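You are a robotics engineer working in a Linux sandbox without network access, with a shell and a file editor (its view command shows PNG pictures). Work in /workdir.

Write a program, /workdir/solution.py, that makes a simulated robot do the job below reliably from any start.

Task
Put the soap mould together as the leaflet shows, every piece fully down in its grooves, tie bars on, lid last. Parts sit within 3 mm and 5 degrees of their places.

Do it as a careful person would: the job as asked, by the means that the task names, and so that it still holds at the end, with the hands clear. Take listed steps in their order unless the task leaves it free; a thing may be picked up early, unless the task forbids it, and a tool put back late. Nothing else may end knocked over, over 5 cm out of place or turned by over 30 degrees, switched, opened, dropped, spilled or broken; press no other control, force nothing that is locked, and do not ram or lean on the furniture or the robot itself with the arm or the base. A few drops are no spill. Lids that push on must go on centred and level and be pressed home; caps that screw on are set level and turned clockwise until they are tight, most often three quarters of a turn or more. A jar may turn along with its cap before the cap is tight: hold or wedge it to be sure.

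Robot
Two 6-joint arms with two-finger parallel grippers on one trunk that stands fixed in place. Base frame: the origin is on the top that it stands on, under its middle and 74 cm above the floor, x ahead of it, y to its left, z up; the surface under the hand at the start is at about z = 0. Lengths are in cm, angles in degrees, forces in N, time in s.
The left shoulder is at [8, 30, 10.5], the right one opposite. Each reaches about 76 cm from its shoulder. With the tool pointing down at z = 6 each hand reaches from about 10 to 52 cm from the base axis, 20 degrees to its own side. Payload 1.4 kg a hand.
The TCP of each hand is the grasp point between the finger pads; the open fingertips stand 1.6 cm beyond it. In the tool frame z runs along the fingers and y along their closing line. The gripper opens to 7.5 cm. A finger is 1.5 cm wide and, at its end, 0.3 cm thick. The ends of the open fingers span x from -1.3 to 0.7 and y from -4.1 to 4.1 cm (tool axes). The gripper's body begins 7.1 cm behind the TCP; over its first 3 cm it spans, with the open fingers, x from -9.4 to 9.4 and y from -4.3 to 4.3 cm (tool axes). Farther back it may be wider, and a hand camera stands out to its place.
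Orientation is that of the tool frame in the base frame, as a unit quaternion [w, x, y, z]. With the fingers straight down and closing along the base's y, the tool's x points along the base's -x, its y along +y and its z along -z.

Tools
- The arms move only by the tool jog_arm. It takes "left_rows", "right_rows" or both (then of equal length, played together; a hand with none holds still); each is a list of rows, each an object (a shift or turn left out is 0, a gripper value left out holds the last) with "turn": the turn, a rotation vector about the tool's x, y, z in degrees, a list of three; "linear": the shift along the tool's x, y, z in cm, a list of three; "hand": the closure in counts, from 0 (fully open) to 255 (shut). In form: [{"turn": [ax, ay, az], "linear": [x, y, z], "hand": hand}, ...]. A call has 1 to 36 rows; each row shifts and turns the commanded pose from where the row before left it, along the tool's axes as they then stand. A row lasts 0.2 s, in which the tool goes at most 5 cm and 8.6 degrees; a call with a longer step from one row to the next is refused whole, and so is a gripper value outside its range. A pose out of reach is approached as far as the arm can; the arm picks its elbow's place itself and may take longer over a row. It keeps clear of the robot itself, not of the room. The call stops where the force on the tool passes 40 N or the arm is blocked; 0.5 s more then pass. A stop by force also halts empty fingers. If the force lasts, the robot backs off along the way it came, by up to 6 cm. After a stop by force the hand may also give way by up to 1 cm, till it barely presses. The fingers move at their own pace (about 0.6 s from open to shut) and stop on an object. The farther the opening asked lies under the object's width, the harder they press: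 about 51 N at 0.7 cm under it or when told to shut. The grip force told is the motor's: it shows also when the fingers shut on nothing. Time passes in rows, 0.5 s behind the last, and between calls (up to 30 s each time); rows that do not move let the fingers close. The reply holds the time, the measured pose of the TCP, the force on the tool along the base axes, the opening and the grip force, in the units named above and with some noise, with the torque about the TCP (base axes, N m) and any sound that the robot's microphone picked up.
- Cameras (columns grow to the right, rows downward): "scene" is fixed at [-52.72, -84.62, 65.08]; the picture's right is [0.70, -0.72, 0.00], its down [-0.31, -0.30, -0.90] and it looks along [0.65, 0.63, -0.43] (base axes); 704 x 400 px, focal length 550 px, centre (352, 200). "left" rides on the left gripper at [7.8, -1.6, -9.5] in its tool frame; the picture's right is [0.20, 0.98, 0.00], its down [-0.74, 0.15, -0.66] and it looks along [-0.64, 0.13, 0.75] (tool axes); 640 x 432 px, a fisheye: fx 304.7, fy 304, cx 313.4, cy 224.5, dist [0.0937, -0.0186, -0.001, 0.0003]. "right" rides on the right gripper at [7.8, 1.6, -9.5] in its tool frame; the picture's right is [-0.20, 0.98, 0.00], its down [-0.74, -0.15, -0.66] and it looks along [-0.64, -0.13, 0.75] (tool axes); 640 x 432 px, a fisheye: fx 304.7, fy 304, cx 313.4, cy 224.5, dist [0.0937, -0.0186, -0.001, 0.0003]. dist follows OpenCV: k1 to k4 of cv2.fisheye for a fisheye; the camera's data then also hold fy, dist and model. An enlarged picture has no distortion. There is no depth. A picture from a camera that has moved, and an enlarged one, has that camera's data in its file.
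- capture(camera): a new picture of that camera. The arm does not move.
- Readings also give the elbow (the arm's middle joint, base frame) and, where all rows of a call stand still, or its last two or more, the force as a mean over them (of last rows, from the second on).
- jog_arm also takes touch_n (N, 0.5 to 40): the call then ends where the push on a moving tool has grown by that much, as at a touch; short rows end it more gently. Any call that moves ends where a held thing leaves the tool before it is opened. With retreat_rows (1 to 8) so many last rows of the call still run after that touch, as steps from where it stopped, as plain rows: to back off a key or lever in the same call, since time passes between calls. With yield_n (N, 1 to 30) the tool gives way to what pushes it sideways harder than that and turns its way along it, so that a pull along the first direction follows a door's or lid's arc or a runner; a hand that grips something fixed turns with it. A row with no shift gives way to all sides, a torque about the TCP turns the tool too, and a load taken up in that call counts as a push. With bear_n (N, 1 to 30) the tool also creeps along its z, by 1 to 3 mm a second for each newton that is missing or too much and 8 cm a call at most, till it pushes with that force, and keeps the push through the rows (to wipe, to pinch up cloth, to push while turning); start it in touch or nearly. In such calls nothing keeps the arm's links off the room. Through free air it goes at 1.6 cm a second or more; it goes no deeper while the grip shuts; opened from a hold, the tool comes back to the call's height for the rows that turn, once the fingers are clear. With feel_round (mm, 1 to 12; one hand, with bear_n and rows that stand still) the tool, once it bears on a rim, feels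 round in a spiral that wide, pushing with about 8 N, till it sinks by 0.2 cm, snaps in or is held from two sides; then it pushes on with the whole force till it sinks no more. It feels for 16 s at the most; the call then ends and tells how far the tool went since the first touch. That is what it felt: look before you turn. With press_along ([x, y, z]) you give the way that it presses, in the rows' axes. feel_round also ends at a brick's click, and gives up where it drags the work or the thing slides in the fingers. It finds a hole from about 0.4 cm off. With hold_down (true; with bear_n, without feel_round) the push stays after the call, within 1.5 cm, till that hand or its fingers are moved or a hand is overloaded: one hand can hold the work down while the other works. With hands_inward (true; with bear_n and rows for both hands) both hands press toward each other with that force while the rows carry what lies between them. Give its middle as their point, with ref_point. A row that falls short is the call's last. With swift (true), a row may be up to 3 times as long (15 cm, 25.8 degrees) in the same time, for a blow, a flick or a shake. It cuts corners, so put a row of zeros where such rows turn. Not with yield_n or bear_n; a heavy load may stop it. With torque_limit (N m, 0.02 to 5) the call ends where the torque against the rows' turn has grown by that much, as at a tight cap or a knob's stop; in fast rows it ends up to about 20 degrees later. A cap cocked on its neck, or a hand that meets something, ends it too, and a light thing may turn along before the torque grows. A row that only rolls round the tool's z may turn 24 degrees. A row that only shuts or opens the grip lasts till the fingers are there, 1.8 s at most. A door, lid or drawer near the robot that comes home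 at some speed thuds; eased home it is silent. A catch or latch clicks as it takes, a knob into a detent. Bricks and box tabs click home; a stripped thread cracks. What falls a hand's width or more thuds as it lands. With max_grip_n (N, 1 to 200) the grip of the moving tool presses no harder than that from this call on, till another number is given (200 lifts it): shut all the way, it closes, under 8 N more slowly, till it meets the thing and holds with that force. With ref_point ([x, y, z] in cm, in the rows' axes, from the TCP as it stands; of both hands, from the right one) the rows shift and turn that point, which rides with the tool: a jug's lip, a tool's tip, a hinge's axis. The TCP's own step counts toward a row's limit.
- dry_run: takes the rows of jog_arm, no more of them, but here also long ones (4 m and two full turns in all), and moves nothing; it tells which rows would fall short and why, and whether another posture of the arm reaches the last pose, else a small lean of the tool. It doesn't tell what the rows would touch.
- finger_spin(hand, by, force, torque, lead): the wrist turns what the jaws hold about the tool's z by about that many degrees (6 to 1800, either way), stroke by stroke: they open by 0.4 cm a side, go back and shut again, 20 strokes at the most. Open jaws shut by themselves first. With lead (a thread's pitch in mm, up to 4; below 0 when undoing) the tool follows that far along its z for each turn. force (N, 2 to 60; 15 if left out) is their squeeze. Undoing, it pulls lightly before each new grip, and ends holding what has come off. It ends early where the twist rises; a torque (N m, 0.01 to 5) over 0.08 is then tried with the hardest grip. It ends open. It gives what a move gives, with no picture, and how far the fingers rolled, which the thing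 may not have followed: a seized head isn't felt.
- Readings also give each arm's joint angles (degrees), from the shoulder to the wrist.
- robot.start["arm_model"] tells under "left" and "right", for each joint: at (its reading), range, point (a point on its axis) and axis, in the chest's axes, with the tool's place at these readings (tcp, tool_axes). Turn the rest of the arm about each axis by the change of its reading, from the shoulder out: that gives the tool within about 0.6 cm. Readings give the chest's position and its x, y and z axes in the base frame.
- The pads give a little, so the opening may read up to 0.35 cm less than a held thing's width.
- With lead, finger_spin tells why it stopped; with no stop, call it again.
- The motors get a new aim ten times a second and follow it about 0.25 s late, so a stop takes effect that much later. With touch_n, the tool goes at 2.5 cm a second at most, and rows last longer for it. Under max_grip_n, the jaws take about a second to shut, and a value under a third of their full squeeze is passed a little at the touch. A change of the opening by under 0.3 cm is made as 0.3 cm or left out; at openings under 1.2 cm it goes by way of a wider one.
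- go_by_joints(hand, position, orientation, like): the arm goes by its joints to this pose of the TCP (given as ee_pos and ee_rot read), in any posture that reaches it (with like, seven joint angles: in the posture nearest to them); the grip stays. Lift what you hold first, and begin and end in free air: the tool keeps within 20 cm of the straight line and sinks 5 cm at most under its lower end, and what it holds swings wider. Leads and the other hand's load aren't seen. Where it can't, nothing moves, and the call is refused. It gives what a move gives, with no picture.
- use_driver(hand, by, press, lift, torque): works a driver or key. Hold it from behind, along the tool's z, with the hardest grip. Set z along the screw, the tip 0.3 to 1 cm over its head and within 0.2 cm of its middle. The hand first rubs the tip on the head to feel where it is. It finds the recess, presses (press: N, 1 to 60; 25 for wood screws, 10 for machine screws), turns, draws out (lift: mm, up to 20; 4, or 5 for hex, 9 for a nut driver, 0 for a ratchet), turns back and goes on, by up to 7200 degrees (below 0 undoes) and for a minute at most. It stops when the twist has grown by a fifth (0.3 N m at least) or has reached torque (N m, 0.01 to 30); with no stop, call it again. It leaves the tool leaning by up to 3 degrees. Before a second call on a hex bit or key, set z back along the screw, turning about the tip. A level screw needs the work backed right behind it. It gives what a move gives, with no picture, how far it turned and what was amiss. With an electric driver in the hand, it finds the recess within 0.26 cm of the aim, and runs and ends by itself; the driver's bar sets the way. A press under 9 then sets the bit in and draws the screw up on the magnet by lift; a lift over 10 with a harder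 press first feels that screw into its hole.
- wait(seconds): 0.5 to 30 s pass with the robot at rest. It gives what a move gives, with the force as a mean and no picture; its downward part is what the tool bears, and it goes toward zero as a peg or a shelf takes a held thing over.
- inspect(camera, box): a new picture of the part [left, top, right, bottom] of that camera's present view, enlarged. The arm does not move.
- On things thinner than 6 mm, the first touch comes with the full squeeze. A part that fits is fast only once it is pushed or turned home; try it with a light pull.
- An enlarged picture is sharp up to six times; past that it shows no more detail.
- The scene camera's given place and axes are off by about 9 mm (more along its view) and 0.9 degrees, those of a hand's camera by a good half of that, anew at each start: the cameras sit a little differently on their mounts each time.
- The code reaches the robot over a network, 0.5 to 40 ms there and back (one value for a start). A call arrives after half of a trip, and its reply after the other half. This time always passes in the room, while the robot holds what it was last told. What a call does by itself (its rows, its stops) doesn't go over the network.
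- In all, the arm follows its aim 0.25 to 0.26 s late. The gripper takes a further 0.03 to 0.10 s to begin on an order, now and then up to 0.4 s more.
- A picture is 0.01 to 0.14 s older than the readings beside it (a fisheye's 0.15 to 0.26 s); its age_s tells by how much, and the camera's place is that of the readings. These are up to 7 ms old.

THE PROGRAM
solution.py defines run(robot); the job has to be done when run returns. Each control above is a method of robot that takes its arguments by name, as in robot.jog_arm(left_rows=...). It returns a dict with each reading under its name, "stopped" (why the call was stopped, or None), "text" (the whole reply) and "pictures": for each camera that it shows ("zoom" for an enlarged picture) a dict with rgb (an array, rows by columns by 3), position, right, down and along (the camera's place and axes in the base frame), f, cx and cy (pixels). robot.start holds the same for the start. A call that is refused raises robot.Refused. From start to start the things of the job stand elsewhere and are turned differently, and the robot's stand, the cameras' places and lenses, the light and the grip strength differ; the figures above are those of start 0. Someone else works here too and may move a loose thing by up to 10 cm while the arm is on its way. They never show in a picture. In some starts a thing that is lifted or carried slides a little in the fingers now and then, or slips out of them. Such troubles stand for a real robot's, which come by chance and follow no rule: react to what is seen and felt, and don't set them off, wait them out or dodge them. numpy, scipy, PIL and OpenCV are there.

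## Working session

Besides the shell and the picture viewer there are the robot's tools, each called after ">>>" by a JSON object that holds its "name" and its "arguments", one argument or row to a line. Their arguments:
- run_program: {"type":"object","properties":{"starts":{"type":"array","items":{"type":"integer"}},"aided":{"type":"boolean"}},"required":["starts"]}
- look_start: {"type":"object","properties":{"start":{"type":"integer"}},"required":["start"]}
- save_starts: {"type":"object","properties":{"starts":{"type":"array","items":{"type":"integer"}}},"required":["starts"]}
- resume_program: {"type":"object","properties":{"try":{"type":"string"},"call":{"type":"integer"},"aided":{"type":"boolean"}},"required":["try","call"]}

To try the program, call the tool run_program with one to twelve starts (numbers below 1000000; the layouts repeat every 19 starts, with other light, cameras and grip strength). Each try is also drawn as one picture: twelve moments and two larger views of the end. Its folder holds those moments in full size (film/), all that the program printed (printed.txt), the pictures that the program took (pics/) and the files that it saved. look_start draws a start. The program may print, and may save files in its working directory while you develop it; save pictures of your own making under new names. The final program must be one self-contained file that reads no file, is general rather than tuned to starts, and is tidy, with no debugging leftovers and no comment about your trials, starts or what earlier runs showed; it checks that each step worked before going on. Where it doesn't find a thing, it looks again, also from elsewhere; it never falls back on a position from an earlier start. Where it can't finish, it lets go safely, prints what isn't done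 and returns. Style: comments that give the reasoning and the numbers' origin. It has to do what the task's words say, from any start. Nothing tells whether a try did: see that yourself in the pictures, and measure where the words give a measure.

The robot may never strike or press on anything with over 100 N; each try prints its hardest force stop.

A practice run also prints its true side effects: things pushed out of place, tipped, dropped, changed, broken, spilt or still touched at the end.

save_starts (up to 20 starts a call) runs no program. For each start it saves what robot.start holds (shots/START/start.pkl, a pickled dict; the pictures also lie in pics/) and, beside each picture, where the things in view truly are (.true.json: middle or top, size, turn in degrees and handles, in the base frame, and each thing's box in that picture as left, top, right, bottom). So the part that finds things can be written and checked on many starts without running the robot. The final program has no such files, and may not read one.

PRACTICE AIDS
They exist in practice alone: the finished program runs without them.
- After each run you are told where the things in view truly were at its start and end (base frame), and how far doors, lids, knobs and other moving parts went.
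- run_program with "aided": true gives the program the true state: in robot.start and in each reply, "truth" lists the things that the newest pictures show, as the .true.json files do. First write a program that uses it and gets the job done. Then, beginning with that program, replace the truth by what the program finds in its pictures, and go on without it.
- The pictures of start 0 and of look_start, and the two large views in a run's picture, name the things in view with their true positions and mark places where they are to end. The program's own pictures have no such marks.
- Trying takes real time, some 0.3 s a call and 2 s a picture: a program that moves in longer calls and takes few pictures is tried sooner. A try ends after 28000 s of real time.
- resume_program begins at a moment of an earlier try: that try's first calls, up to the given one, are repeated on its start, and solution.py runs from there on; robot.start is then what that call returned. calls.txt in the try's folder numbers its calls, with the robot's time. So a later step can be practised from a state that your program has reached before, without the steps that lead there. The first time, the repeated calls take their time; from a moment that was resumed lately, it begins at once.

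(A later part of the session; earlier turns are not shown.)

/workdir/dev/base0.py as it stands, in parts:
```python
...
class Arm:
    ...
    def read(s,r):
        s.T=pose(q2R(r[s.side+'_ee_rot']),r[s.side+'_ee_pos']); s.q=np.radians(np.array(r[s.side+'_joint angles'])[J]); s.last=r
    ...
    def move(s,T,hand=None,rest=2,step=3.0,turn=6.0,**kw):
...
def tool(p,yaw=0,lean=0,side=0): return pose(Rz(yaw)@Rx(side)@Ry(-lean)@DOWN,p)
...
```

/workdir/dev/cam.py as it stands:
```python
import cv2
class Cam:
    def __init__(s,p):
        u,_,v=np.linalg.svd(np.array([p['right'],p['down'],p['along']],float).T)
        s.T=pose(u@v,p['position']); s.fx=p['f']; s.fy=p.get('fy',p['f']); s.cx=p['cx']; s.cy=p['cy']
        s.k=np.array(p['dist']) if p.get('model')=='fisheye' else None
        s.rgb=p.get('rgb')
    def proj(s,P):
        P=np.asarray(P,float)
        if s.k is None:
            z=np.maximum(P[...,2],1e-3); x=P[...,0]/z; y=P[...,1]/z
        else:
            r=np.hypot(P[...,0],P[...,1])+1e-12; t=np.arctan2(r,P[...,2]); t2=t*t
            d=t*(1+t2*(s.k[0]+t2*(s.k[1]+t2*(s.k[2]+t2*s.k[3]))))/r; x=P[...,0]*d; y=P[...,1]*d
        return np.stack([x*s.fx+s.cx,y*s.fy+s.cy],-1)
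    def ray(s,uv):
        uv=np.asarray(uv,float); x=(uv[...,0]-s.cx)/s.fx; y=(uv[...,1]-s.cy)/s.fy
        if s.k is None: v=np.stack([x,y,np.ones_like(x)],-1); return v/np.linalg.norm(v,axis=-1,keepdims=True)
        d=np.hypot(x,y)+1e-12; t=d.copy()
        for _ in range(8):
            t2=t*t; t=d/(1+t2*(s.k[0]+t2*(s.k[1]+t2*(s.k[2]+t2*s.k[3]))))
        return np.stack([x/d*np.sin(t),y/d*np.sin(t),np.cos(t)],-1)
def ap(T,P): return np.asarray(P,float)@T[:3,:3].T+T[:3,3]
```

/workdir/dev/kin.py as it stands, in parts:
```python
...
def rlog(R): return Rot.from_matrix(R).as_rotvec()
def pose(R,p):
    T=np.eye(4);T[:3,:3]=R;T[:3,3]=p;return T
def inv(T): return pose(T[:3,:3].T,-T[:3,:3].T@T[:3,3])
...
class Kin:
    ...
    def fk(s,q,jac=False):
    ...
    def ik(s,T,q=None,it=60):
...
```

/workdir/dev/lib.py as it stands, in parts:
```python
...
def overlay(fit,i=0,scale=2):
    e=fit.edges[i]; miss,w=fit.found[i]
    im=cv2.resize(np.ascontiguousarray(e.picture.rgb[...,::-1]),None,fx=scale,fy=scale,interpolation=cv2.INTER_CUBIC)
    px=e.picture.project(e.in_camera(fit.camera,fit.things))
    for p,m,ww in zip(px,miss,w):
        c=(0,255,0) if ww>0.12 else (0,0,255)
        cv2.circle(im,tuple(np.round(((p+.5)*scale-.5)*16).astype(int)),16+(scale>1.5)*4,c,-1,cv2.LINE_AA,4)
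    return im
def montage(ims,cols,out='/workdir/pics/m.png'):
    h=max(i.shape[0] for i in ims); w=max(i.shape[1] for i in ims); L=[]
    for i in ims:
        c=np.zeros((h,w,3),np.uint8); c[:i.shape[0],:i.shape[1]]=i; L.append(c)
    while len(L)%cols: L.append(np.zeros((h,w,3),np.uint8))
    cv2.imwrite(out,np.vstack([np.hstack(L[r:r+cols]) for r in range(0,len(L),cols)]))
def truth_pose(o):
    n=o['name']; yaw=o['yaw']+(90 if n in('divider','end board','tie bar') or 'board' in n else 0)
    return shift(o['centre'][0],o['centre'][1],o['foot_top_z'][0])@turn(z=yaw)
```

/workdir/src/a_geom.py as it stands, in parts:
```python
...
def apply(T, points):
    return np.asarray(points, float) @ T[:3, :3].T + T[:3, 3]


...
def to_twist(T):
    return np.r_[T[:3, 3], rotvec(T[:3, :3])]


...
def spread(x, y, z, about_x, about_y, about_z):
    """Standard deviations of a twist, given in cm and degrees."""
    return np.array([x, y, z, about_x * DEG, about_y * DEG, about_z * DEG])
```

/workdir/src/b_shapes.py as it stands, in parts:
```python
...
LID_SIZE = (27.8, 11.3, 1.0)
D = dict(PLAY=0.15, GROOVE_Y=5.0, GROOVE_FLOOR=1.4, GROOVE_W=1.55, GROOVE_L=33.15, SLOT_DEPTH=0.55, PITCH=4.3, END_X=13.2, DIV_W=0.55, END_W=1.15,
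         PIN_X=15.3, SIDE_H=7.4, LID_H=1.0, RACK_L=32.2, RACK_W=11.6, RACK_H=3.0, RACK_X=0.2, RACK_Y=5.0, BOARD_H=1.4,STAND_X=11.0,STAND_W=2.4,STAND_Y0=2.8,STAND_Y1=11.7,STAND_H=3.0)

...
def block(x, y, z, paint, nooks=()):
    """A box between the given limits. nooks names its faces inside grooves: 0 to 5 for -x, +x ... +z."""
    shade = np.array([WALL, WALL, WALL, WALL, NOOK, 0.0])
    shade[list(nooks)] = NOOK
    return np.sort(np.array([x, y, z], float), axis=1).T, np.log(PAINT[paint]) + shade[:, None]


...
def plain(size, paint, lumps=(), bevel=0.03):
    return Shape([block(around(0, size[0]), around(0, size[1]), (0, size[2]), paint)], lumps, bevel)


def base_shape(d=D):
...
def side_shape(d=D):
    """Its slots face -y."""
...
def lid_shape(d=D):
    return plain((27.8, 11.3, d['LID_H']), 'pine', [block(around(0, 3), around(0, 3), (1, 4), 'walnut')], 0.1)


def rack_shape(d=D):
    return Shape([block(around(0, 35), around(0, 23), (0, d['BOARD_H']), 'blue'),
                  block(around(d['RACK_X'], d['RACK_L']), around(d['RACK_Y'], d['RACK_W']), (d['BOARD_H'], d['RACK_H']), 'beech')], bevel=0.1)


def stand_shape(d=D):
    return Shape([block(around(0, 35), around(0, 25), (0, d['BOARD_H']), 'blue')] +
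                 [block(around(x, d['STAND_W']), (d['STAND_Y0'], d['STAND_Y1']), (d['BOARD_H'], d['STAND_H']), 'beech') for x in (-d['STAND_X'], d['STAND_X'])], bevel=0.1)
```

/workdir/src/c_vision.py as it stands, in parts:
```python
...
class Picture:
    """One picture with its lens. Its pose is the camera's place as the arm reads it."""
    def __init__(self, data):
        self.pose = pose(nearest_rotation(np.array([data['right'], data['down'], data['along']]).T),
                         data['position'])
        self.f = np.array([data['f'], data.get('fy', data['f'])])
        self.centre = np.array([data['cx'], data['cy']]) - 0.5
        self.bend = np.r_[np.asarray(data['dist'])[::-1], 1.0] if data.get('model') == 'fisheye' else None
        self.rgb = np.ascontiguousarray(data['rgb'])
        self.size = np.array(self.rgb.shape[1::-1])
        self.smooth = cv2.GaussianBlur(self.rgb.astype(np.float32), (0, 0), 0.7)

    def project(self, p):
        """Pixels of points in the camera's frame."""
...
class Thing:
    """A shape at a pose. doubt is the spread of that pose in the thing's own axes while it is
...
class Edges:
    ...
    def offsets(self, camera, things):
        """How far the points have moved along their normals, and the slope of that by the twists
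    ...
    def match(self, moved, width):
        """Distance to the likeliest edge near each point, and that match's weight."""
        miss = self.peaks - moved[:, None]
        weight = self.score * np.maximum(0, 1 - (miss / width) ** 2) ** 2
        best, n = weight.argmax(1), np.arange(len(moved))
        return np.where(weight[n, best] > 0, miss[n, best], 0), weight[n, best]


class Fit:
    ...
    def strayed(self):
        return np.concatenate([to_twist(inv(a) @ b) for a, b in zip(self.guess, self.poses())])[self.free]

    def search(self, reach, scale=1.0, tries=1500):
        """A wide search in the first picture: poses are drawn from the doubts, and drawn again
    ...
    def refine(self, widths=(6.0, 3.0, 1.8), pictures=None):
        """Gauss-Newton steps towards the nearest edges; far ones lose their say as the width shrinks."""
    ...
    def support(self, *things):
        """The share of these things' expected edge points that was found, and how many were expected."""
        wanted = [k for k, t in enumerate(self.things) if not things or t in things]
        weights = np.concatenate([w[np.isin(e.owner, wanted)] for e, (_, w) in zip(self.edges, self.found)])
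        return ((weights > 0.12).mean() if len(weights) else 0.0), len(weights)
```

View /workdir/pics/m.png

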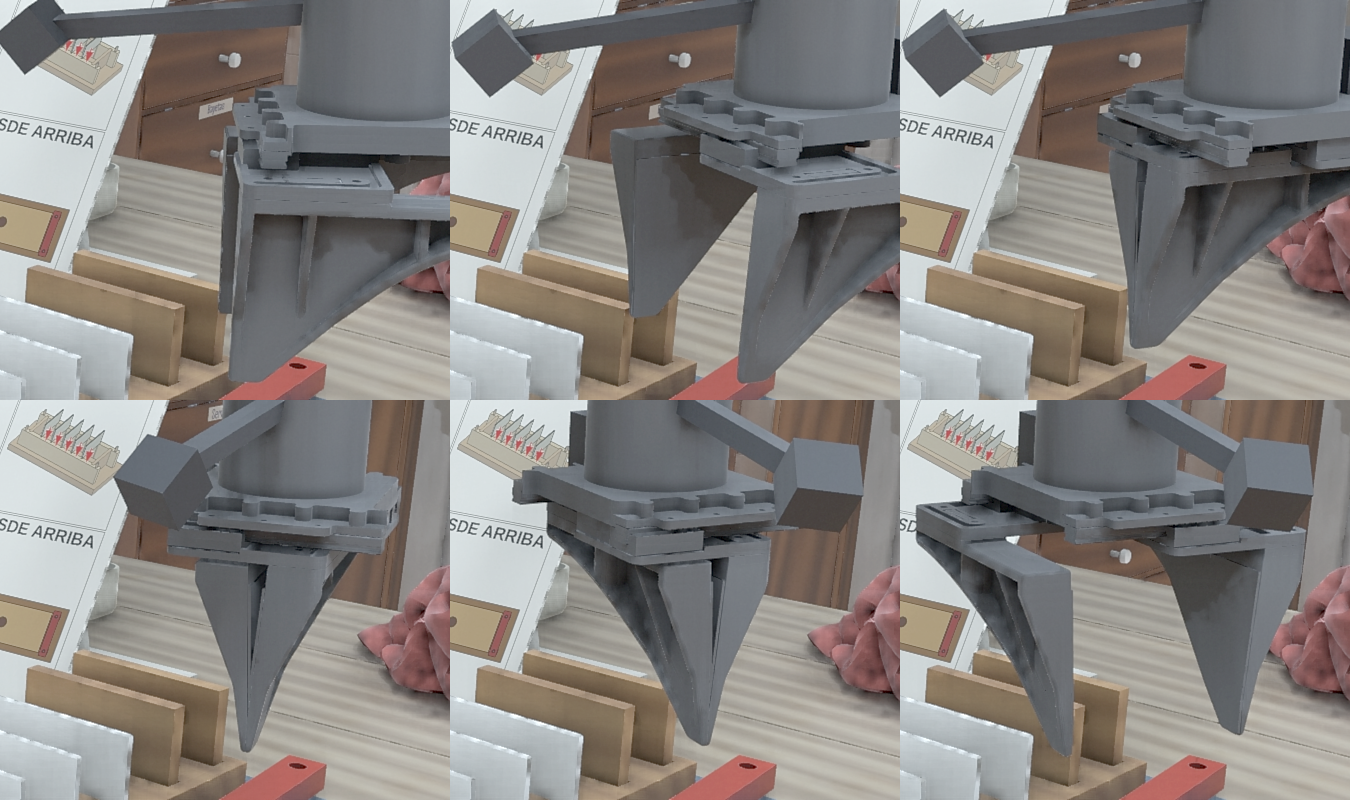

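```bash
cd /workdir/dev; cat > dims.py <<'E'
from lib import *
def views(run):
    L=pickle.load(open(f'../runs/{run}/log.pkl','rb')); V=[]
    tr={}
    for o in L[0][2]['truth']: tr.setdefault(o['name'],[]).append(truth_pose(o))
    for n,k,r in L:
        if n=='jog_arm': last=r
        if n=='capture': V.append(dict(side=k['camera'],pics=[Picture(r['pictures'][k['camera']])],r=last))
        if n=='inspect' and k['camera']!='scene': V[-1]['pics'].append(Picture(r['pictures']['zoom']))
    return V,tr
def darkmask(P):
    g=P.smooth; M=cv2.morphologyEx(((g.max(2)-g.min(2)<9)&(g.max(2)<90)).astype(np.uint8),cv2.MORPH_OPEN,np.ones((5,5))); M[:160]=0; M=cv2.dilate(M,np.ones((9,9)))
    def hid(seen):
        px=np.clip(P.project(seen),0,P.size-1).astype(int); return M[px[:,1],px[:,0]]>0
    return hid
def shapes(d):
    return dict(base=base_shape(d),side=side_shape(d),lid=lid_shape(d),rack=rack_shape(d),stand=stand_shape(d),
      end=plain((d.get('EL',9.6),d.get('ET',1),d.get('EH',6)),'beech'),div=plain((d.get('DL',9.6),d.get('DT',.4),d.get('DH',5.5)),'white',bevel=d.get('DB',.08)),tie=plain((d.get('TL',12.8),d.get('TW',2.2),d.get('TH',1.5)),'red',bevel=.05))
def scene(tr,S,group):
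    fl=lambda s=.15,a=1.: spread(s,s,.003,.01,.01,a)
    if group=='base': return [Thing(S['base'],tr['soap mould base'][0],name='base')]
    if group=='sides':
        a,b=tr['grooved side']
        return [Thing(S['side'],a,name='side'),Thing(S['side'],b,fl(.1,.3),name='side'),Thing(S['stand'],tr['soap mould sides board'][0],fl(),name='stand'),Thing(S['lid'],tr['mould lid'][0],spread(.2,.2,.5,5,5,1),name='lid')]
    return [Thing(S['rack'],tr['soap mould dividers board'][0],name='rack')]+[Thing(S['div'],p,fl(.1,.5),name='div') for p in tr['divider']]+[Thing(S['end'],p,fl(.1,.5),name='end') for p in tr['end board']]+[Thing(S['tie'],p,fl(),name='tie') for p in tr['tie bar']]
def fitview(v,tr,S,group):
    th=scene(tr,S,group); P=v['pics'][0]
    doubts=[t.doubt for t in th]
    for t in th: t.doubt=None
    f=Fit(v['pics'],P.pose,spread(.8,.8,.8,2.5,2.5,2.5),th,darkmask(P))
    f.search(45); f.search(20,.4); f.search(10,.2)
    for t,d in zip(th,doubts): t.doubt=d
    f=Fit(v['pics'],f.camera,spread(.8,.8,.8,2.5,2.5,2.5),th,darkmask(P))
    return f.refine((6,4),v['pics'][:1]).refine((3,2))
if __name__=='__main__':
    V,tr=views('006_start14'); S=shapes(D); ims=[]
    for i,g in ((1,'rack'),(2,'rack'),(28,'sides'),(32,'sides')):
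        f=fitview(V[i],tr,S,g); print(f.support()); ims.append(overlay(f,0,1.4))
    montage(ims,2)
E
python3 dims.py
```

```text
(np.float64(0.8987566607460036), 563)
(np.float64(0.8949468085106383), 752)
(np.float64(0.8932261768082663), 871)
(np.float64(0.8950524737631185), 667)
```

View /workdir/pics/m.png

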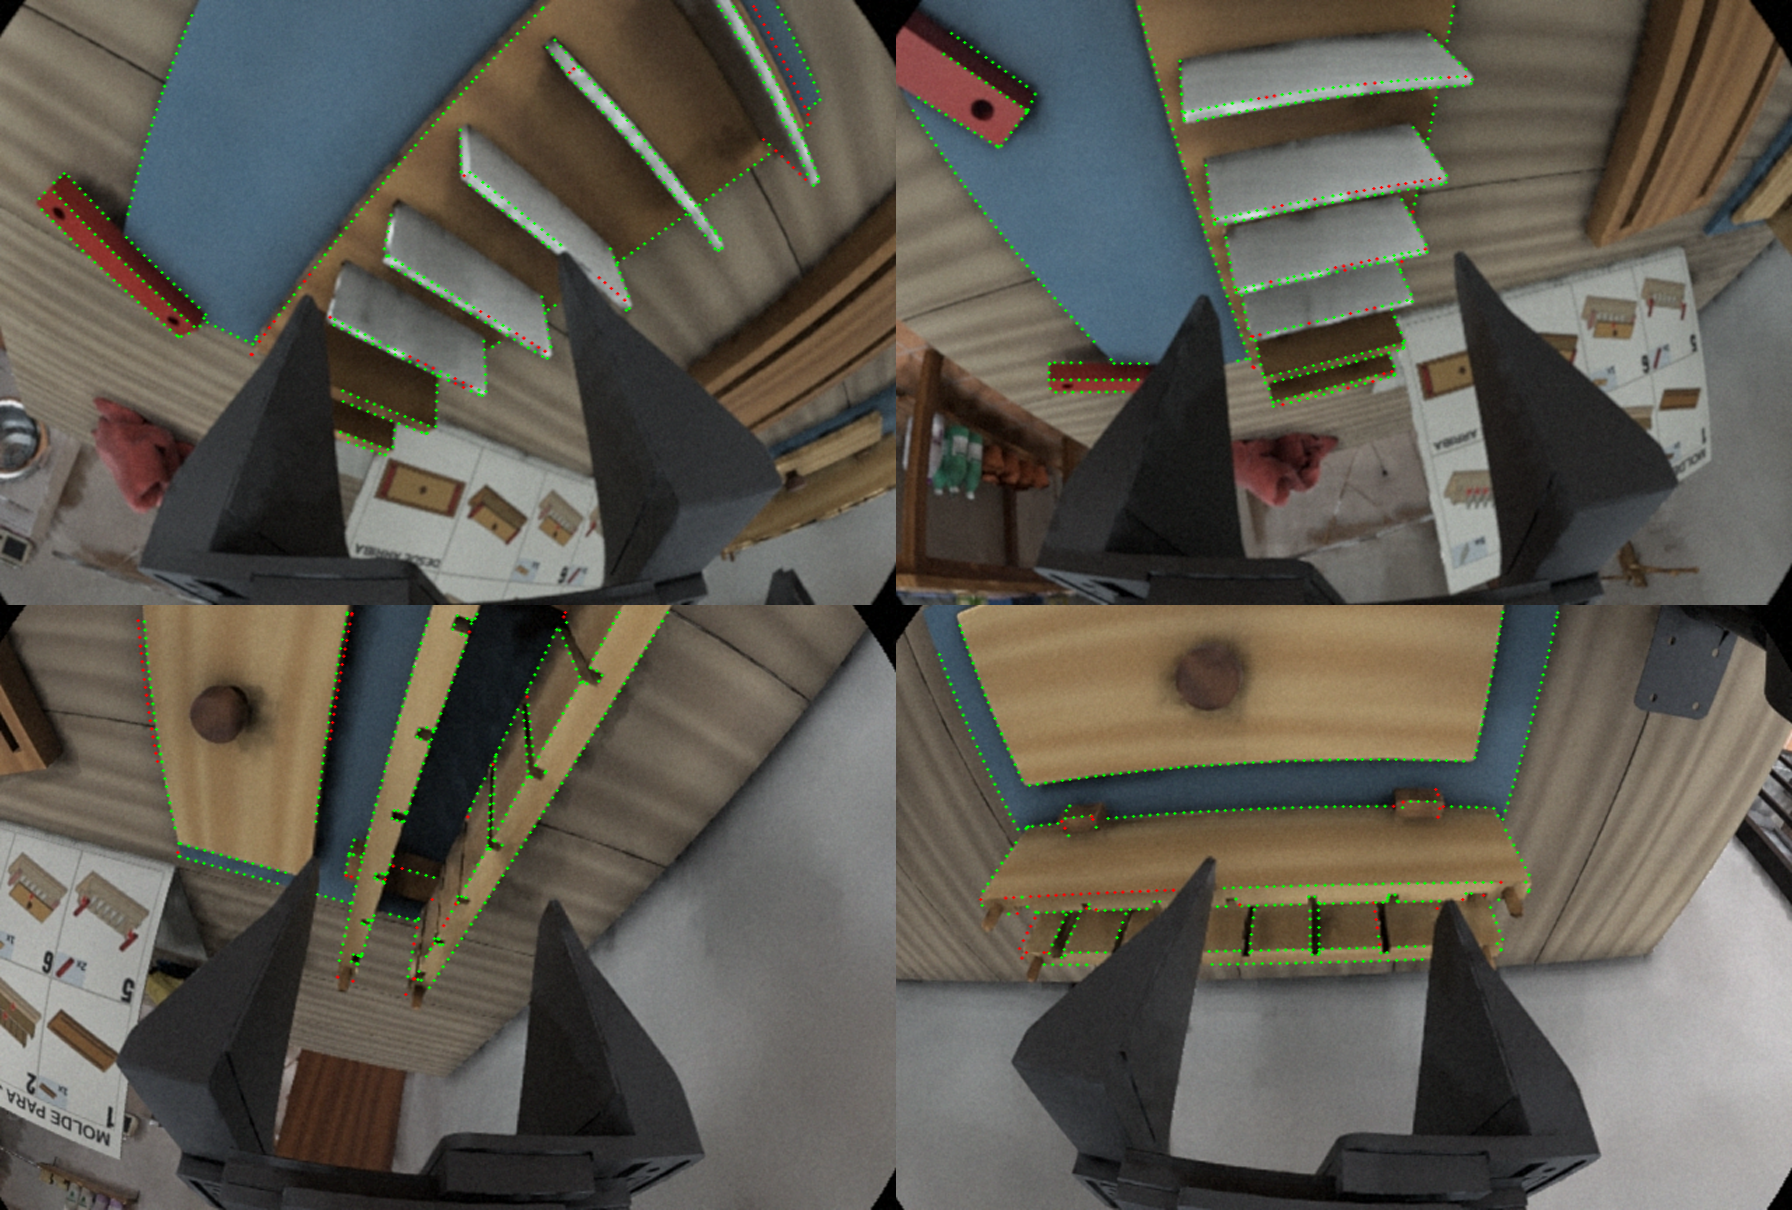

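```bash
cd /workdir/dev; cat > dims2.py <<'E'
from dims import *
d=dict(D); d.update(EL=9.6,ET=1,EH=6,DL=9.6,DT=.4,DH=5.5,TL=12.8,TW=2.2,TH=1.5)
if os.path.exists('d.json'): d.update(json.load(open('d.json')))
G=dict(base=['GROOVE_Y','GROOVE_W','GROOVE_L'],sides=['SLOT_DEPTH','PITCH','END_X','DIV_W','END_W','SIDE_H','LID_H','STAND_X','STAND_W','STAND_Y0','STAND_Y1','STAND_H'],
  rack=['RACK_L','RACK_W','RACK_H','RACK_X','RACK_Y','EL','ET','EH','DL','DT','DH','TL','TW','TH'])
data=[views(r) for r in ('006_start13','006_start14')]
def coords(shape,edge):
    b=edge//12; a=(edge%12)//4; i=(edge%4)//2; j=edge%2; out=np.zeros((len(edge),3)); n=np.arange(len(edge))
    out[n,(a+1)%3]=shape.boxes[b,i,(a+1)%3]; out[n,(a+2)%3]=shape.boxes[b,j,(a+2)%3]; return out
for it in range(int(sys.argv[2])):
  for g in sys.argv[1].split(','):
    S=shapes(d); keys=G[g]; dS=[shapes({**d,k:d[k]+.01}) for k in keys]
    K=len(keys)+4; H=np.eye(K)*1; b=np.zeros(K); rms=[[],[]]; sup=[]
    for V,tr in data:
      idx=dict(rack=range(14),base=[*range(14,28),*range(42,56)],sides=range(28,42))[g]
      for i in idx:
        f=fitview(V[i],tr,S,g)
        if f.support()[1]<150 or f.support()[0]<.75: continue
        sup.append(f.support()[0])
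        n=len(f.free); A=np.zeros((n+K,n+K)); c=np.zeros(n+K); A[:n,:n]=f.stiffness; c[:n]=-f.stiffness@f.strayed()
        for pi,e in enumerate(f.edges):
            moved,sl=e.offsets(f.camera,f.things); miss,w=e.match(moved,2.5*(1+pi*.6))
            X=np.zeros((len(miss),K))
            for o,t in enumerate(f.things):
                m=e.owner==o
                for k in range(len(keys)): X[m,k]=((coords(dS[k][t.name],e.edge[m])-coords(S[t.name],e.edge[m]))/.01*sl[m,6*o+6:6*o+9]).sum(1)
            if pi: X[:,-4:-2]=e.normal
            else: X[:,-2:]=e.normal*(e.picture.f[0]<0)
            Jx=np.c_[sl[:,f.free],X]; W=w/.4**2/4
            A+=Jx.T@(W[:,None]*Jx); c+=Jx.T@(W*miss)
            if w.sum()>5: rms[pi].append(np.sqrt(np.average(miss**2,weights=w)))
        Ai=np.linalg.inv(A[:n,:n]); H+=A[n:,n:]-A[n:,:n]@Ai@A[:n,n:]; b+=c[n:]-A[n:,:n]@Ai@c[:n]
    x=np.linalg.solve(H,b); sd=np.sqrt(np.diag(np.linalg.inv(H)))
    for k,v in zip(keys,x): d[k]+=v*1.3
    print(g,len(sup),np.mean(sup).round(3),'rms',np.mean(rms[0]).round(3),np.mean(rms[1]).round(3),'zoomoff',x[-4:-2],' '.join(f'{k}={d[k]:.3f}' for k,s in zip(keys,sd)))
json.dump(d,open('d.json','w'))
E
sed -i "s/PITCH=4.3, END_X=13.2/PITCH=4.3, END_X=13.3/; s/LID_H=1.0/LID_H=0.8/; s/RACK_L=32.2/RACK_L=32/; s/RACK_X=0.2/RACK_X=0.3/" ../src/b_shapes.py; time python3 dims2.py base,sides,rack 5
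```

```text
base 56 0.921 rms 0.515 0.856 zoomoff [0.326 0.479] GROOVE_Y=4.945 GROOVE_W=1.469 GROOVE_L=33.101
sides 28 0.864 rms 0.437 0.71 zoomoff [0.567 0.258] SLOT_DEPTH=0.599 PITCH=4.413 END_X=13.535 DIV_W=0.497 END_W=1.103 SIDE_H=7.281 LID_H=0.923 STAND_X=11.084 STAND_W=2.499 STAND_Y0=2.575 STAND_Y1=11.597 STAND_H=3.009
rack 28 0.915 rms 0.347 0.637 zoomoff [0.386 0.595] RACK_L=31.702 RACK_W=11.661 RACK_H=2.967 RACK_X=0.373 RACK_Y=4.973 EL=9.603 ET=1.039 EH=5.916 DL=9.611 DT=0.437 DH=5.360 TL=12.741 TW=2.205 TH=1.462
base 56 0.967 rms 0.211 0.553 zoomoff [0.367 0.363] GROOVE_Y=4.953 GROOVE_W=1.484 GROOVE_L=33.101
sides 28 0.901 rms 0.303 0.498 zoomoff [0.602 0.232] SLOT_DEPTH=0.603 PITCH=4.413 END_X=13.532 DIV_W=0.495 END_W=1.110 SIDE_H=7.294 LID_H=0.980 STAND_X=11.084 STAND_W=2.588 STAND_Y0=2.421 STAND_Y1=11.642 STAND_H=3.121
rack 28 0.931 rms 0.283 0.437 zoomoff [0.359 0.496] RACK_L=31.585 RACK_W=11.642 RACK_H=2.991 RACK_X=0.275 RACK_Y=4.979 EL=9.579 ET=1.031 EH=5.941 DL=9.590 DT=0.431 DH=5.410 TL=12.755 TW=2.202 TH=1.471
base 56 0.966 rms 0.214 0.446 zoomoff [0.371 0.374] GROOVE_Y=4.952 GROOVE_W=1.481 GROOVE_L=33.102
sides 28 0.907 rms 0.29 0.518 zoomoff [0.634 0.216] SLOT_DEPTH=0.602 PITCH=4.414 END_X=13.534 DIV_W=0.493 END_W=1.105 SIDE_H=7.296 LID_H=1.004 STAND_X=11.123 STAND_W=2.667 STAND_Y0=2.426 STAND_Y1=11.799 STAND_H=3.078
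rack 28 0.932 rms 0.281 0.407 zoomoff [0.362 0.491] RACK_L=31.561 RACK_W=11.647 RACK_H=2.989 RACK_X=0.273 RACK_Y=4.977 EL=9.575 ET=1.034 EH=5.939 DL=9.598 DT=0.432 DH=5.402 TL=12.752 TW=2.203 TH=1.469
base 56 0.966 rms 0.21 0.446 zoomoff [0.366 0.371] GROOVE_Y=4.952 GROOVE_W=1.482 GROOVE_L=33.103
sides 28 0.909 rms 0.293 0.525 zoomoff [0.598 0.238] SLOT_DEPTH=0.602 PITCH=4.414 END_X=13.534 DIV_W=0.493 END_W=1.107 SIDE_H=7.296 LID_H=1.037 STAND_X=11.110 STAND_W=2.760 STAND_Y0=2.440 STAND_Y1=11.789 STAND_H=3.027
rack 28 0.932 rms 0.28 0.413 zoomoff [0.362 0.484] RACK_L=31.544 RACK_W=11.650 RACK_H=2.982 RACK_X=0.259 RACK_Y=4.977 EL=9.571 ET=1.034 EH=5.938 DL=9.597 DT=0.432 DH=5.400 TL=12.752 TW=2.204 TH=1.469
base 56 0.966 rms 0.21 0.443 zoomoff [0.368 0.367] GROOVE_Y=4.952 GROOVE_W=1.482 GROOVE_L=33.101
sides 28 0.914 rms 0.292 0.46 zoomoff [0.594 0.276] SLOT_DEPTH=0.602 PITCH=4.414 END_X=13.533 DIV_W=0.493 END_W=1.107 SIDE_H=7.295 LID_H=1.030 STAND_X=11.081 STAND_W=2.827 STAND_Y0=2.445 STAND_Y1=11.822 STAND_H=3.010
rack 28 0.933 rms 0.281 0.419 zoomoff [0.353 0.498] RACK_L=31.506 RACK_W=11.647 RACK_H=2.988 RACK_X=0.244 RACK_Y=4.978 EL=9.571 ET=1.034 EH=5.940 DL=9.596 DT=0.432 DH=5.404 TL=12.752 TW=2.203 TH=1.470
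real	1m54.848s
user	3m31.958s
sys	0m0.808s
```

```bash
cd /workdir/dev; python3 - <<'E'
import json
d=json.load(open('d.json')); d.update(GROOVE_Y=4.95,GROOVE_W=1.5,GROOVE_L=33.1,SLOT_DEPTH=.6,DIV_W=.5,END_W=1.1,SIDE_H=7.3,LID_H=1.0,STAND_W=3.0,STAND_H=3.0,RACK_H=3.0,RACK_Y=5.0,RACK_W=11.6,EL=9.6,ET=1,DL=9.6,DT=.4,TL=12.8,TW=2.2,TH=1.5)
json.dump(d,open('d.json','w'))
E
sed -i "s/self.centre = np.array(\[data\['cx'\], data\['cy'\]\]) - 0.5/self.centre = np.array([data['cx'], data['cy']]) - (0.5 if 'dist' in data else 0.1)/" ../src/c_vision.py
cat > calib.py <<'E'
from dims import *
d=json.load(open('d.json')); S=shapes(d); out=[]
for run in ('006_start13','006_start14'):
    V,tr=views(run)
    for i,v in enumerate(V[:56]):
        g='rack' if i<14 else 'sides' if 28<=i<42 else 'base'
        f=fitview(v,tr,S,g)
        if f.support()[0]<.8 or f.support()[1]<100: print('skip',run,i); continue
        C=np.linalg.inv(f.information+f.stiffness)[:6,:6]
        out.append(dict(run=run,g=g,side=v['side'],q=np.array(v['r'][v['side']+'_joint angles'])[[0,1,3,4,5,6]]*DEG,read=v['pics'][0].pose,true=f.camera,C=C,obj=f.things[0].pose,r=v['r']))
pickle.dump(out,open('calib.pkl','wb'))
E
python3 calib.py; cat > calib2.py <<'E'
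from lib import *
import kin
O=pickle.load(open('calib.pkl','rb')); st=pickle.load(open('../shots/0/start.pkl','rb'))
def adj(T): # twist at frame origin, world axes -> local
    R=T[:3,:3].T; return np.block([[R,np.zeros((3,3))],[np.zeros((3,3)),R]])
def pts(k,q):
    T=np.eye(4);A=[];P=[]
    for i in range(6):
        A.append(T[:3,:3]@k.ax[i]);P.append(T[:3,:3]@k.pt[i]+T[:3,3])
        R=rot(k.ax[i]*(q[i]-k.at[i])); T=T@pose(R,k.pt[i]-R@k.pt[i])
    return np.array(A),np.array(P),T@k.T0
for run in ('006_start13','006_start14'):
  for side in ('right','left'):
    k=kin.Kin(st,side); V=[o for o in O if o['run']==run and o['side']==side]
    for model in ('off','off+grav','off+grav+sign','+world'):
        X=[];Y=[];Wt=[];taus=[]
        for o in V:
            A,P,T=pts(k,o['q']); c=o['read']
            Jm=adj(c)@np.vstack([np.cross(A,c[:3,3]-P).T,A.T])
            ms=[((P[1]+P[2])/2,1.3,1),((P[2]+P[3])/2,1.0,2),(P[3],.45,3),(P[4],.4,4),(apply(T,[-3.5,0,-9]),.7,5)]
            tau=np.array([sum(np.cross(p-P[j],[0,0,-9.81*m])@A[j]/100 for p,m,l in ms if l>=j) for j in range(6)]); taus.append(tau)
            cols=[Jm,np.eye(6)]; 
            ob=o['obj']; G=np.zeros((6,6)); g0=0 if o['g']=='base' else 3
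            G[:,g0:g0+3]=adj(c)@np.array([[1,0,0,0,0,0],[0,1,0,0,0,0],[*np.cross(UP,c[:3,3]-ob[:3,3]),0,0,1]]).T; cols.append(G)
            pr=[2*DEG]*6+[.4]*3+[.5*DEG]*3+[.03,.03,.3*DEG]*2
            if 'grav' in model or 'world' in model: cols.append(Jm*tau); pr+=[1*DEG]*6
            if 'sign' in model or 'world' in model: cols.append(Jm*np.tanh(tau/.05)); pr+=[1*DEG]*6
            if 'world' in model: cols.append(adj(c)@np.block([[np.eye(3),np.cross(np.eye(3),c[:3,3]-P[0]).T],[np.zeros((3,3)),np.eye(3)]])); pr+=[.3]*3+[.5*DEG]*3
            X.append(np.hstack(cols)); Y.append(to_twist(inv(c)@o['true'])); Wt.append(np.linalg.inv(4*o['C']+np.diag(spread(.05,.05,.05,.15,.15,.15)**2)))
        H=np.diag(1/np.array(pr)**2)+sum(x.T@w@x for x,w in zip(X,Wt)); x=np.linalg.solve(H,sum(x.T@w@y for x,w,y in zip(X,Wt,Y)))
        r=np.array([y-xx@x for xx,y in zip(X,Y)])
        print(run,side,model,'rms',r[:,:3].std(0),r[:,3:].std(0)/DEG)
        if model in('+world','off'): print('     off',x[:6]/DEG,'mount',x[6:9],x[9:12]/DEG,'\n     grav',x[18:24]/DEG,'sign',x[24:30]/DEG,'world',x[30:33],x[33:36]/DEG)
print(np.array(taus).min(0),np.array(taus).max(0))
E
python3 calib2.py
```

```text
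006_start13 right off rms [0.177 0.139 0.092] [0.186 0.231 0.269]
     off [ 1.07  -0.372  1.412 -2.526  1.147 -0.173] mount [-0.524 -0.11  -0.618] [-0.027 -0.234 -0.146] 
     grav [] sign [] world [] []
006_start13 right off+grav rms [0.129 0.108 0.087] [0.208 0.19  0.201]
006_start13 right off+grav+sign rms [0.129 0.107 0.087] [0.209 0.186 0.203]
006_start13 right +world rms [0.058 0.076 0.074] [0.134 0.137 0.151]
     off [ 0.287 -0.4    0.58  -1.501  0.932 -0.424] mount [-0.509 -0.314 -0.233] [ 0.238 -0.315 -0.099] 
     grav [ 0.     0.051 -0.093  0.453  0.519  0.007] sign [ 0.    -0.1    0.145 -0.346  0.055  0.128] world [-0.623  0.212 -0.084] [-0.079 -0.417  0.018]
006_start13 left off rms [0.129 0.15  0.116] [0.515 0.504 0.412]
     off [-0.291  0.74  -0.291  1.662  0.508  1.765] mount [ 0.219  0.22  -0.244] [0.252 0.085 0.064] 
     grav [] sign [] world [] []
006_start13 left off+grav rms [0.124 0.14  0.111] [0.547 0.492 0.408]
006_start13 left off+grav+sign rms [0.121 0.14  0.11 ] [0.543 0.495 0.413]
006_start13 left +world rms [0.065 0.062 0.05 ] [0.13  0.149 0.134]
     off [-0.1    0.144  0.38   2.054  0.402  1.839] mount [ 0.132  0.201 -0.281] [ 0.03   0.224 -0.016] 
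     grav [ 0.     0.042  0.026  0.487  0.33  -0.005] sign [ 0.     0.036  0.095  0.116  0.123 -0.046] world [ 1.181  0.014 -0.279] [-0.05  -1.147  0.006]
006_start14 right off rms [0.091 0.128 0.083] [0.275 0.307 0.301]
     off [-0.428  0.445  0.183  0.399 -0.552  0.969] mount [ 0.079 -0.346  0.606] [-0.034  0.008 -0.039] 
     grav [] sign [] world [] []
006_start14 right off+grav rms [0.07  0.113 0.083] [0.265 0.249 0.242]
006_start14 right off+grav+sign rms [0.071 0.113 0.082] [0.267 0.244 0.243]
006_start14 right +world rms [0.073 0.079 0.08 ] [0.188 0.143 0.162]
     off [-0.118 -0.248  1.578 -0.079 -0.827  0.904] mount [ 0.141 -0.21   0.615] [0.205 0.008 0.019] 
     grav [ 0.     0.043 -0.193  0.457  0.284  0.008] sign [ 0.    -0.062  0.394  0.213 -0.045  0.131] world [ 0.347 -0.167 -0.17 ] [-0.132 -0.626 -0.007]
006_start14 left off rms [0.16  0.215 0.196] [0.712 0.732 0.565]
     off [ 0.156  1.488 -0.941  2.853  0.57  -1.309] mount [ 0.186 -0.339 -0.157] [ 0.317 -0.387 -0.907] 
     grav [] sign [] world [] []
006_start14 left off+grav rms [0.156 0.202 0.178] [0.733 0.695 0.579]
006_start14 left off+grav+sign rms [0.152 0.202 0.175] [0.728 0.699 0.588]
006_start14 left +world rms [0.062 0.085 0.06 ] [0.177 0.174 0.142]
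     off [ 0.192  0.521  0.858  3.04   0.21  -0.493] mount [ 0.23  -0.341 -0.168] [ 0.25  -0.49  -0.506] 
     grav [ 0.     0.056 -0.07   0.898  0.117  0.004] sign [0.    0.13  0.215 0.077 0.132 0.114] world [ 1.672  0.018 -0.256] [ 0.085 -1.76  -0.012]
[ 0.     3.796  4.878 -0.171 -0.145 -0.012] [0.    8.863 5.652 0.614 0.126 0.013]
```

```bash
cd /workdir/dev; cat > e5.py <<'E'
def main(robot):
    R=Arm(robot,'right'); k=R.k
    R.move(tool([38,-30,16],0,15),hand=255); R.move(tool([30,-15,17],40,20)); R.move(tool([30,-3,13],70,20))
    print(robot.dry_run(right_rows=[dict(linear=[0,0,1]),dict(linear=[0,0,-30])])['text'])
    q0=k.ik(R.cmd,R.q)[0]
    c=Cam(robot.start['pictures']['right']); mount=inv(k.fk(k.at))@c.T
    def go(path,rest=0):
        rows=[]
        for q in path:
            T=k.fk(q); D=inv(R.cmd)@T; rows.append(dict(linear=list(map(float,D[:3,3])),turn=list(map(float,np.degrees(rlog(D[:3,:3])))))); R.cmd=T
        R.read(robot.jog_arm(right_rows=rows+[{}]*rest))
    def meas(tag,q):
        c=Cam(robot.capture(camera='right')['pictures']['right']); qq=k.ik(c.T@inv(mount),R.q)[0]
        print(tag,np.round(np.degrees(qq-q0),2),'lag',np.round(np.degrees(qq-q),2))
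    d=np.radians(1)*np.ones(6)
    go([q0-2*d]); go([q0-d,q0]); meas('start',q0)
    for i in range(1,13): go([q0+d*.06*i]); meas('up',q0+d*.06*i)
    robot.wait(seconds=5); meas('wait',q0+d*.06*12)
    for i in range(11,-12,-2): go([q0+d*.06*i]); meas('dn',q0+d*.06*i)
    for x in (0,0,0.05,0.1,0.15,0):
        go([q0-1.5*d,q0-1.5*d,q0-d,q0-.5*d,q0+x*d]); meas('r2r%.2f'%x,q0+x*d)
    robot.wait(seconds=3); meas('wait',q0)
    for x in (0,0,0.05,0.1,0.15,0):
        go([q0+a*d+x*d for a in (-1.5,-1.5,-1.2,-.9,-.6,-.4,-.25,-.15,-.08,-.03,0)]); meas('slow%.2f'%x,q0+x*d)
    for x in (0,0,0.05,0.1,0.15,0):
        go([q0+x*d+d*a*(-1)**i for i,a in enumerate(np.linspace(1.6,0.2,15))]+[q0+x*d]); meas('dith%.2f'%x,q0+x*d)
    robot.wait(seconds=3); meas('wait',q0)
    R.move(tool([45,-3,13],30,20)); R.move(tool([47,-3,4],30,20))
    r=R.move(tool([47,-3,-2],30,20),rest=0,step=.3,touch_n=4); print(r['text'].replace('\n',' | ')[-900:])
    R.cmd=R.T.copy(); R.move(pose(R.cmd[:3,:3],R.cmd[:3,3]+[0,0,3]))
    r=robot.jog_arm(right_rows=[{}]*15,bear_n=6); R.read(r); print(r['text'].replace('\n',' | ')[-900:])
    R.cmd=R.T.copy(); R.move(pose(R.cmd[:3,:3],R.cmd[:3,3]+[0,0,3]))
E
cat kin.py cam.py base0.py e5.py > ../solution.py
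```

```text
(no output)
```

>>> {"name": "run_program", "arguments": {
  "starts": [5]
}}

```text
start 5: the program crashed; ended at 61 s after 84 calls; force stops 0; side effects: none; picture: runs/007_start5/film.png
truly, at the start (base frame, cm): soap mould base middle [21.0, -3.1, 1.3], turned -64.0 degrees; grooved side middle [36.4, 44.0, 6.0], turned -8.0 degrees; grooved side middle [35.6, 38.5, 6.0], turned 172.0 degrees; mould lid middle [34.1, 28.3, 3.4], turned -8.0 degrees; end board middle [50.5, -31.5, 4.4], turned 0.0 degrees; end board middle [45.9, -31.5, 4.4], turned 0.0 degrees; divider middle [41.3, -31.5, 4.2], turned 0.0 degrees; divider middle [36.7, -31.5, 4.2], turned 0.0 degrees; divider middle [32.1, -31.5, 4.2], turned 0.0 degrees; divider middle [27.5, -31.5, 4.2], turned 0.0 degrees; divider middle [22.9, -31.5, 4.2], turned 0.0 degrees; tie bar middle [29.6, -50.7, 0.8], turned -90.0 degrees; tie bar middle [43.0, -46.0, 2.2], turned -4.0 degrees; soap mould dividers board middle [36.5, -36.5, 1.5], turned -90.0 degrees; soap mould sides board middle [34.9, 34.1, 1.5], turned -98.0 degrees; leaflet middle [64.5, -3.0, 13.3], turned -90.0 degrees
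truly, at the end (base frame, cm): soap mould base middle [21.0, -3.1, 1.3], turned -64.0 degrees; grooved side middle [36.4, 44.0, 6.0], turned -8.0 degrees; grooved side middle [35.6, 38.5, 6.0], turned 172.0 degrees; mould lid middle [34.1, 28.3, 3.4], turned -8.0 degrees; end board middle [50.5, -31.5, 4.4], turned 0.0 degrees; end board middle [45.9, -31.5, 4.4], turned 0.0 degrees; divider middle [41.3, -31.5, 4.2], turned 0.0 degrees; divider middle [36.7, -31.5, 4.2], turned 0.0 degrees; divider middle [32.1, -31.5, 4.2], turned 0.0 degrees; divider middle [27.5, -31.5, 4.2], turned 0.0 degrees; divider middle [22.9, -31.5, 4.2], turned 0.0 degrees; tie bar middle [29.6, -50.7, 0.8], turned -90.0 degrees; tie bar middle [43.0, -46.0, 2.2], turned -4.0 degrees; soap mould sides board middle [34.9, 34.1, 1.5], turned -98.0 degrees; leaflet middle [64.5, -3.0, 13.3], turned -90.0 degrees; soap mould dividers board middle [36.5, -36.5, 1.5], turned -90.0 degrees
8 -0.08  0.06] lag [0.19 0.35 0.29 0.22 0.22 0.36]
dn [-0.2   0.1  -0.24 -0.15 -0.23 -0.3 ] lag [0.22 0.52 0.18 0.27 0.19 0.12]
dn [-0.25 -0.09 -0.29 -0.55 -0.22 -0.34] lag [ 0.29  0.45  0.25 -0.01  0.32  0.2 ]
dn [-0.33 -0.1  -0.6  -0.35 -0.23 -0.33] lag [0.33 0.56 0.06 0.31 0.43 0.33]
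r2r0.00 [-0.04 -0.5  -0.67 -0.15 -0.1  -0.07] lag [-0.04 -0.5  -0.67 -0.15 -0.1  -0.07]
r2r0.00 [-0.15 -0.56 -0.35 -0.53 -0.2  -0.31] lag [-0.15 -0.56 -0.35 -0.53 -0.2  -0.31]
r2r0.05 [ 0.1  -0.59 -0.21 -0.41  0.13 -0.02] lag [ 0.05 -0.64 -0.26 -0.46  0.08 -0.07]
r2r0.10 [ 0.02 -0.45 -0.44 -0.2  -0.22 -0.17] lag [-0.08 -0.55 -0.54 -0.3  -0.32 -0.27]
r2r0.15 [-0.05 -0.81  0.32 -0.27 -0.19 -0.27] lag [-0.2  -0.96  0.17 -0.42 -0.34 -0.42]
r2r0.00 [-0.07 -0.97 -0.02 -0.53 -0.16 -0.45] lag [-0.07 -0.97 -0.02 -0.53 -0.16 -0.45]
wait [-0.06 -0.95 -0.01 -0.51 -0.17 -0.45] lag [-0.06 -0.95 -0.01 -0.51 -0.17 -0.45]
slow0.00 [-0.26 -0.75 -0.24 -0.02 -0.44 -0.56] lag [-0.26 -0.75 -0.24 -0.02 -0.44 -0.56]
slow0.00 [-0.21 -0.75  0.35 -0.45 -0.12 -0.22] lag [-0.21 -0.75  0.35 -0.45 -0.12 -0.22]
slow0.05 [-0.18 -0.71  0.17 -0.37 -0.4  -0.32] lag [-0.23 -0.76  0.12 -0.42 -0.45 -0.37]
slow0.10 [-0.02 -0.83  0.46 -0.34 -0.07 -0.13] lag [-0.12 -0.93  0.36 -0.44 -0.17 -0.23]
slow0.15 [-0.09 -0.79  0.55 -0.4  -0.01 -0.22] lag [-0.24 -0.94  0.4  -0.55 -0.16 -0.37]
slow0.00 [-0.23 -1.02  0.62 -0.39 -0.34 -0.35] lag [-0.23 -1.02  0.62 -0.39 -0.34 -0.35]
Traceback (most recent call last):
  File "solution.py", line 98, in run
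    try: main(Rec(robot))
         ~~~~^^^^^^^^^^^^
  File "solution.py", line 125, in main
    go([q0+x*d+d*a*(-1)**i for i,a in enumerate(np.linspace(1.6,0.2,15))]+[q0+x*d]); meas('dith%.2f'%x,q0+x*d)
    ~~^^^^^^^^^^^^^^^^^^^^^^^^^^^^^^^^^^^^^^^^^^^^^^^^^^^^^^^^^^^^^^^^^^^^^^^^^^^^^
  File "solution.py", line 110, in go
    R.read(robot.jog_arm(right_rows=rows+[{}]*rest))
           ~~~~~~~~~~~~~^^^^^^^^^^^^^^^^^^^^^^^^^^^
  File "solution.py", line 71, in f
    r=getattr(s.r,n)(**k); LOG.append((n,k,r)); return r
Refused: row 2 steps farther than a row can; nothing moved
```

```bash
cd /workdir; head -66 runs/007_start5/printed.txt | cut -c1-250 | sed 's/  */ /g'
```

```text
right cmd [ 38. -30. 16.] err [ 0.09 0.14 -0.08] [ 0.24 0.64 -0.08] F [0.9, 0.2, 1.2] q [ 0.1 7.5 88.1 70.1 89.8 0.2] dq [ 0.09 0.8 -0.7 0.58 -0.2 0.19]
right cmd [ 30. -15. 17.] err [ 0.03 -0.1 -0.05] [ 0. 0.42 -0.43] F [1.8, 0.1, 1.0] q [31.3 -5.4 99.4 66.6 87.1 -7.7] dq [-0.24 0.22 -0.13 0.29 -0.01 0.26]
right cmd [30. -3. 13.] err [-0.14 -0.37 -0.01] [-0.39 -0.02 -0.61] F [-1.5, -0.7, -0.8] q [ 47.4 10.5 91.7 59.4 82.9 -21. ] dq [-0.01 -0.69 0.81 0.04 0.45 0.35]
right hand would fall short: row 2 (row 2: joint 4 at its end (1 is at the shoulder); short by 16.2 cm and 0.0 degrees; no clear posture reaches the last pose from here)
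start [ 0.06 -0.14 -0.81 0.04 -0.07 -0.44] lag [ 0.06 -0.14 -0.81 0.04 -0.07 -0.44]
up [ 0.12 -0.25 -0.22 -0.02 -0.03 -0.36] lag [ 0.06 -0.31 -0.28 -0.08 -0.09 -0.42]
up [-0.09 -0.19 0.29 -0.07 -0.13 -0.31] lag [-0.21 -0.31 0.17 -0.19 -0.25 -0.43]
up [ 0.02 -0.22 0.31 0.04 -0.1 -0.21] lag [-0.16 -0.4 0.13 -0.14 -0.28 -0.39]
up [ 0.15 -0.18 0.29 0.04 0.13 -0.09] lag [-0.09 -0.42 0.05 -0.2 -0.11 -0.33]
up [ 0.13 -0.19 0.36 0.03 0.11 -0.09] lag [-0.17 -0.49 0.06 -0.27 -0.19 -0.39]
up [ 0.26 -0.08 0.45 0.5 0.19 -0.08] lag [-0.1 -0.44 0.09 0.14 -0.17 -0.44]
up [ 0.27 -0.11 0.48 0.48 0.17 -0.09] lag [-0.15 -0.53 0.06 0.06 -0.25 -0.51]
up [ 0.38 -0.11 0.5 0.5 0.21 -0.01] lag [-0.1 -0.59 0.02 0.02 -0.27 -0.49]
up [ 0.44 -0.05 0.47 0.51 0.49 0.32] lag [-0.1 -0.59 -0.07 -0.03 -0.05 -0.22]
up [ 0.44 -0.05 0.46 0.52 0.48 0.32] lag [-0.16 -0.65 -0.14 -0.08 -0.12 -0.28]
up [0.64 0.14 0.43 0.64 0.53 0.33] lag [-0.02 -0.52 -0.23 -0.02 -0.13 -0.33]
up [0.66 0.13 0.45 0.64 0.54 0.34] lag [-0.06 -0.59 -0.27 -0.08 -0.18 -0.38]
wait [0.67 0.15 0.48 0.64 0.54 0.34] lag [-0.05 -0.57 -0.24 -0.08 -0.18 -0.38]
dn [0.67 0.16 0.48 0.65 0.54 0.34] lag [ 0.01 -0.5 -0.18 -0.01 -0.12 -0.32]
dn [0.44 0.11 0.52 0.69 0.45 0.46] lag [-0.1 -0.43 -0.02 0.15 -0.09 -0.08]
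dn [0.49 0.09 0.59 0.48 0.45 0.47] lag [ 0.07 -0.33 0.17 0.06 0.03 0.05]
dn [0.41 0.15 0.32 0.65 0.43 0.45] lag [ 0.11 -0.15 0.02 0.35 0.13 0.15]
dn [0.46 0.11 0.37 0.3 0.47 0.5 ] lag [ 0.28 -0.07 0.19 0.12 0.29 0.32]
dn [0.21 0.09 0.4 0.23 0.15 0.41] lag [0.15 0.03 0.34 0.17 0.09 0.35]
dn [ 0.15 0.13 0.35 0.06 -0.02 0.07] lag [0.21 0.19 0.41 0.12 0.04 0.13]
dn [-0.07 0.04 0.26 0.03 -0.07 -0. ] lag [0.11 0.22 0.44 0.21 0.11 0.18]
dn [-0.11 0.05 -0.01 -0.08 -0.08 0.06] lag [0.19 0.35 0.29 0.22 0.22 0.36]
dn [-0.2 0.1 -0.24 -0.15 -0.23 -0.3 ] lag [0.22 0.52 0.18 0.27 0.19 0.12]
dn [-0.25 -0.09 -0.29 -0.55 -0.22 -0.34] lag [ 0.29 0.45 0.25 -0.01 0.32 0.2 ]
dn [-0.33 -0.1 -0.6 -0.35 -0.23 -0.33] lag [0.33 0.56 0.06 0.31 0.43 0.33]
r2r0.00 [-0.04 -0.5 -0.67 -0.15 -0.1 -0.07] lag [-0.04 -0.5 -0.67 -0.15 -0.1 -0.07]
r2r0.00 [-0.15 -0.56 -0.35 -0.53 -0.2 -0.31] lag [-0.15 -0.56 -0.35 -0.53 -0.2 -0.31]
r2r0.05 [ 0.1 -0.59 -0.21 -0.41 0.13 -0.02] lag [ 0.05 -0.64 -0.26 -0.46 0.08 -0.07]
r2r0.10 [ 0.02 -0.45 -0.44 -0.2 -0.22 -0.17] lag [-0.08 -0.55 -0.54 -0.3 -0.32 -0.27]
r2r0.15 [-0.05 -0.81 0.32 -0.27 -0.19 -0.27] lag [-0.2 -0.96 0.17 -0.42 -0.34 -0.42]
r2r0.00 [-0.07 -0.97 -0.02 -0.53 -0.16 -0.45] lag [-0.07 -0.97 -0.02 -0.53 -0.16 -0.45]
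wait [-0.06 -0.95 -0.01 -0.51 -0.17 -0.45] lag [-0.06 -0.95 -0.01 -0.51 -0.17 -0.45]
slow0.00 [-0.26 -0.75 -0.24 -0.02 -0.44 -0.56] lag [-0.26 -0.75 -0.24 -0.02 -0.44 -0.56]
slow0.00 [-0.21 -0.75 0.35 -0.45 -0.12 -0.22] lag [-0.21 -0.75 0.35 -0.45 -0.12 -0.22]
slow0.05 [-0.18 -0.71 0.17 -0.37 -0.4 -0.32] lag [-0.23 -0.76 0.12 -0.42 -0.45 -0.37]
slow0.10 [-0.02 -0.83 0.46 -0.34 -0.07 -0.13] lag [-0.12 -0.93 0.36 -0.44 -0.17 -0.23]
slow0.15 [-0.09 -0.79 0.55 -0.4 -0.01 -0.22] lag [-0.24 -0.94 0.4 -0.55 -0.16 -0.37]
slow0.00 [-0.23 -1.02 0.62 -0.39 -0.34 -0.35] lag [-0.23 -1.02 0.62 -0.39 -0.34 -0.35]
Traceback (most recent call last):
 File "solution.py", line 98, in run
 try: main(Rec(robot))
 ~~~~^^^^^^^^^^^^
 File "solution.py", line 125, in main
 go([q0+x*d+d*a*(-1)**i for i,a in enumerate(np.linspace(1.6,0.2,15))]+[q0+x*d]); meas('dith%.2f'%x,q0+x*d)
 ~~^^^^^^^^^^^^^^^^^^^^^^^^^^^^^^^^^^^^^^^^^^^^^^^^^^^^^^^^^^^^^^^^^^^^^^^^^^^^^
 File "solution.py", line 110, in go
 R.read(robot.jog_arm(right_rows=rows+[{}]*rest))
 ~~~~~~~~~~~~~^^^^^^^^^^^^^^^^^^^^^^^^^^^
 File "solution.py", line 71, in f
 r=getattr(s.r,n)(**k); LOG.append((n,k,r)); return r
Refused: row 2 steps farther than a row can; nothing moved
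```

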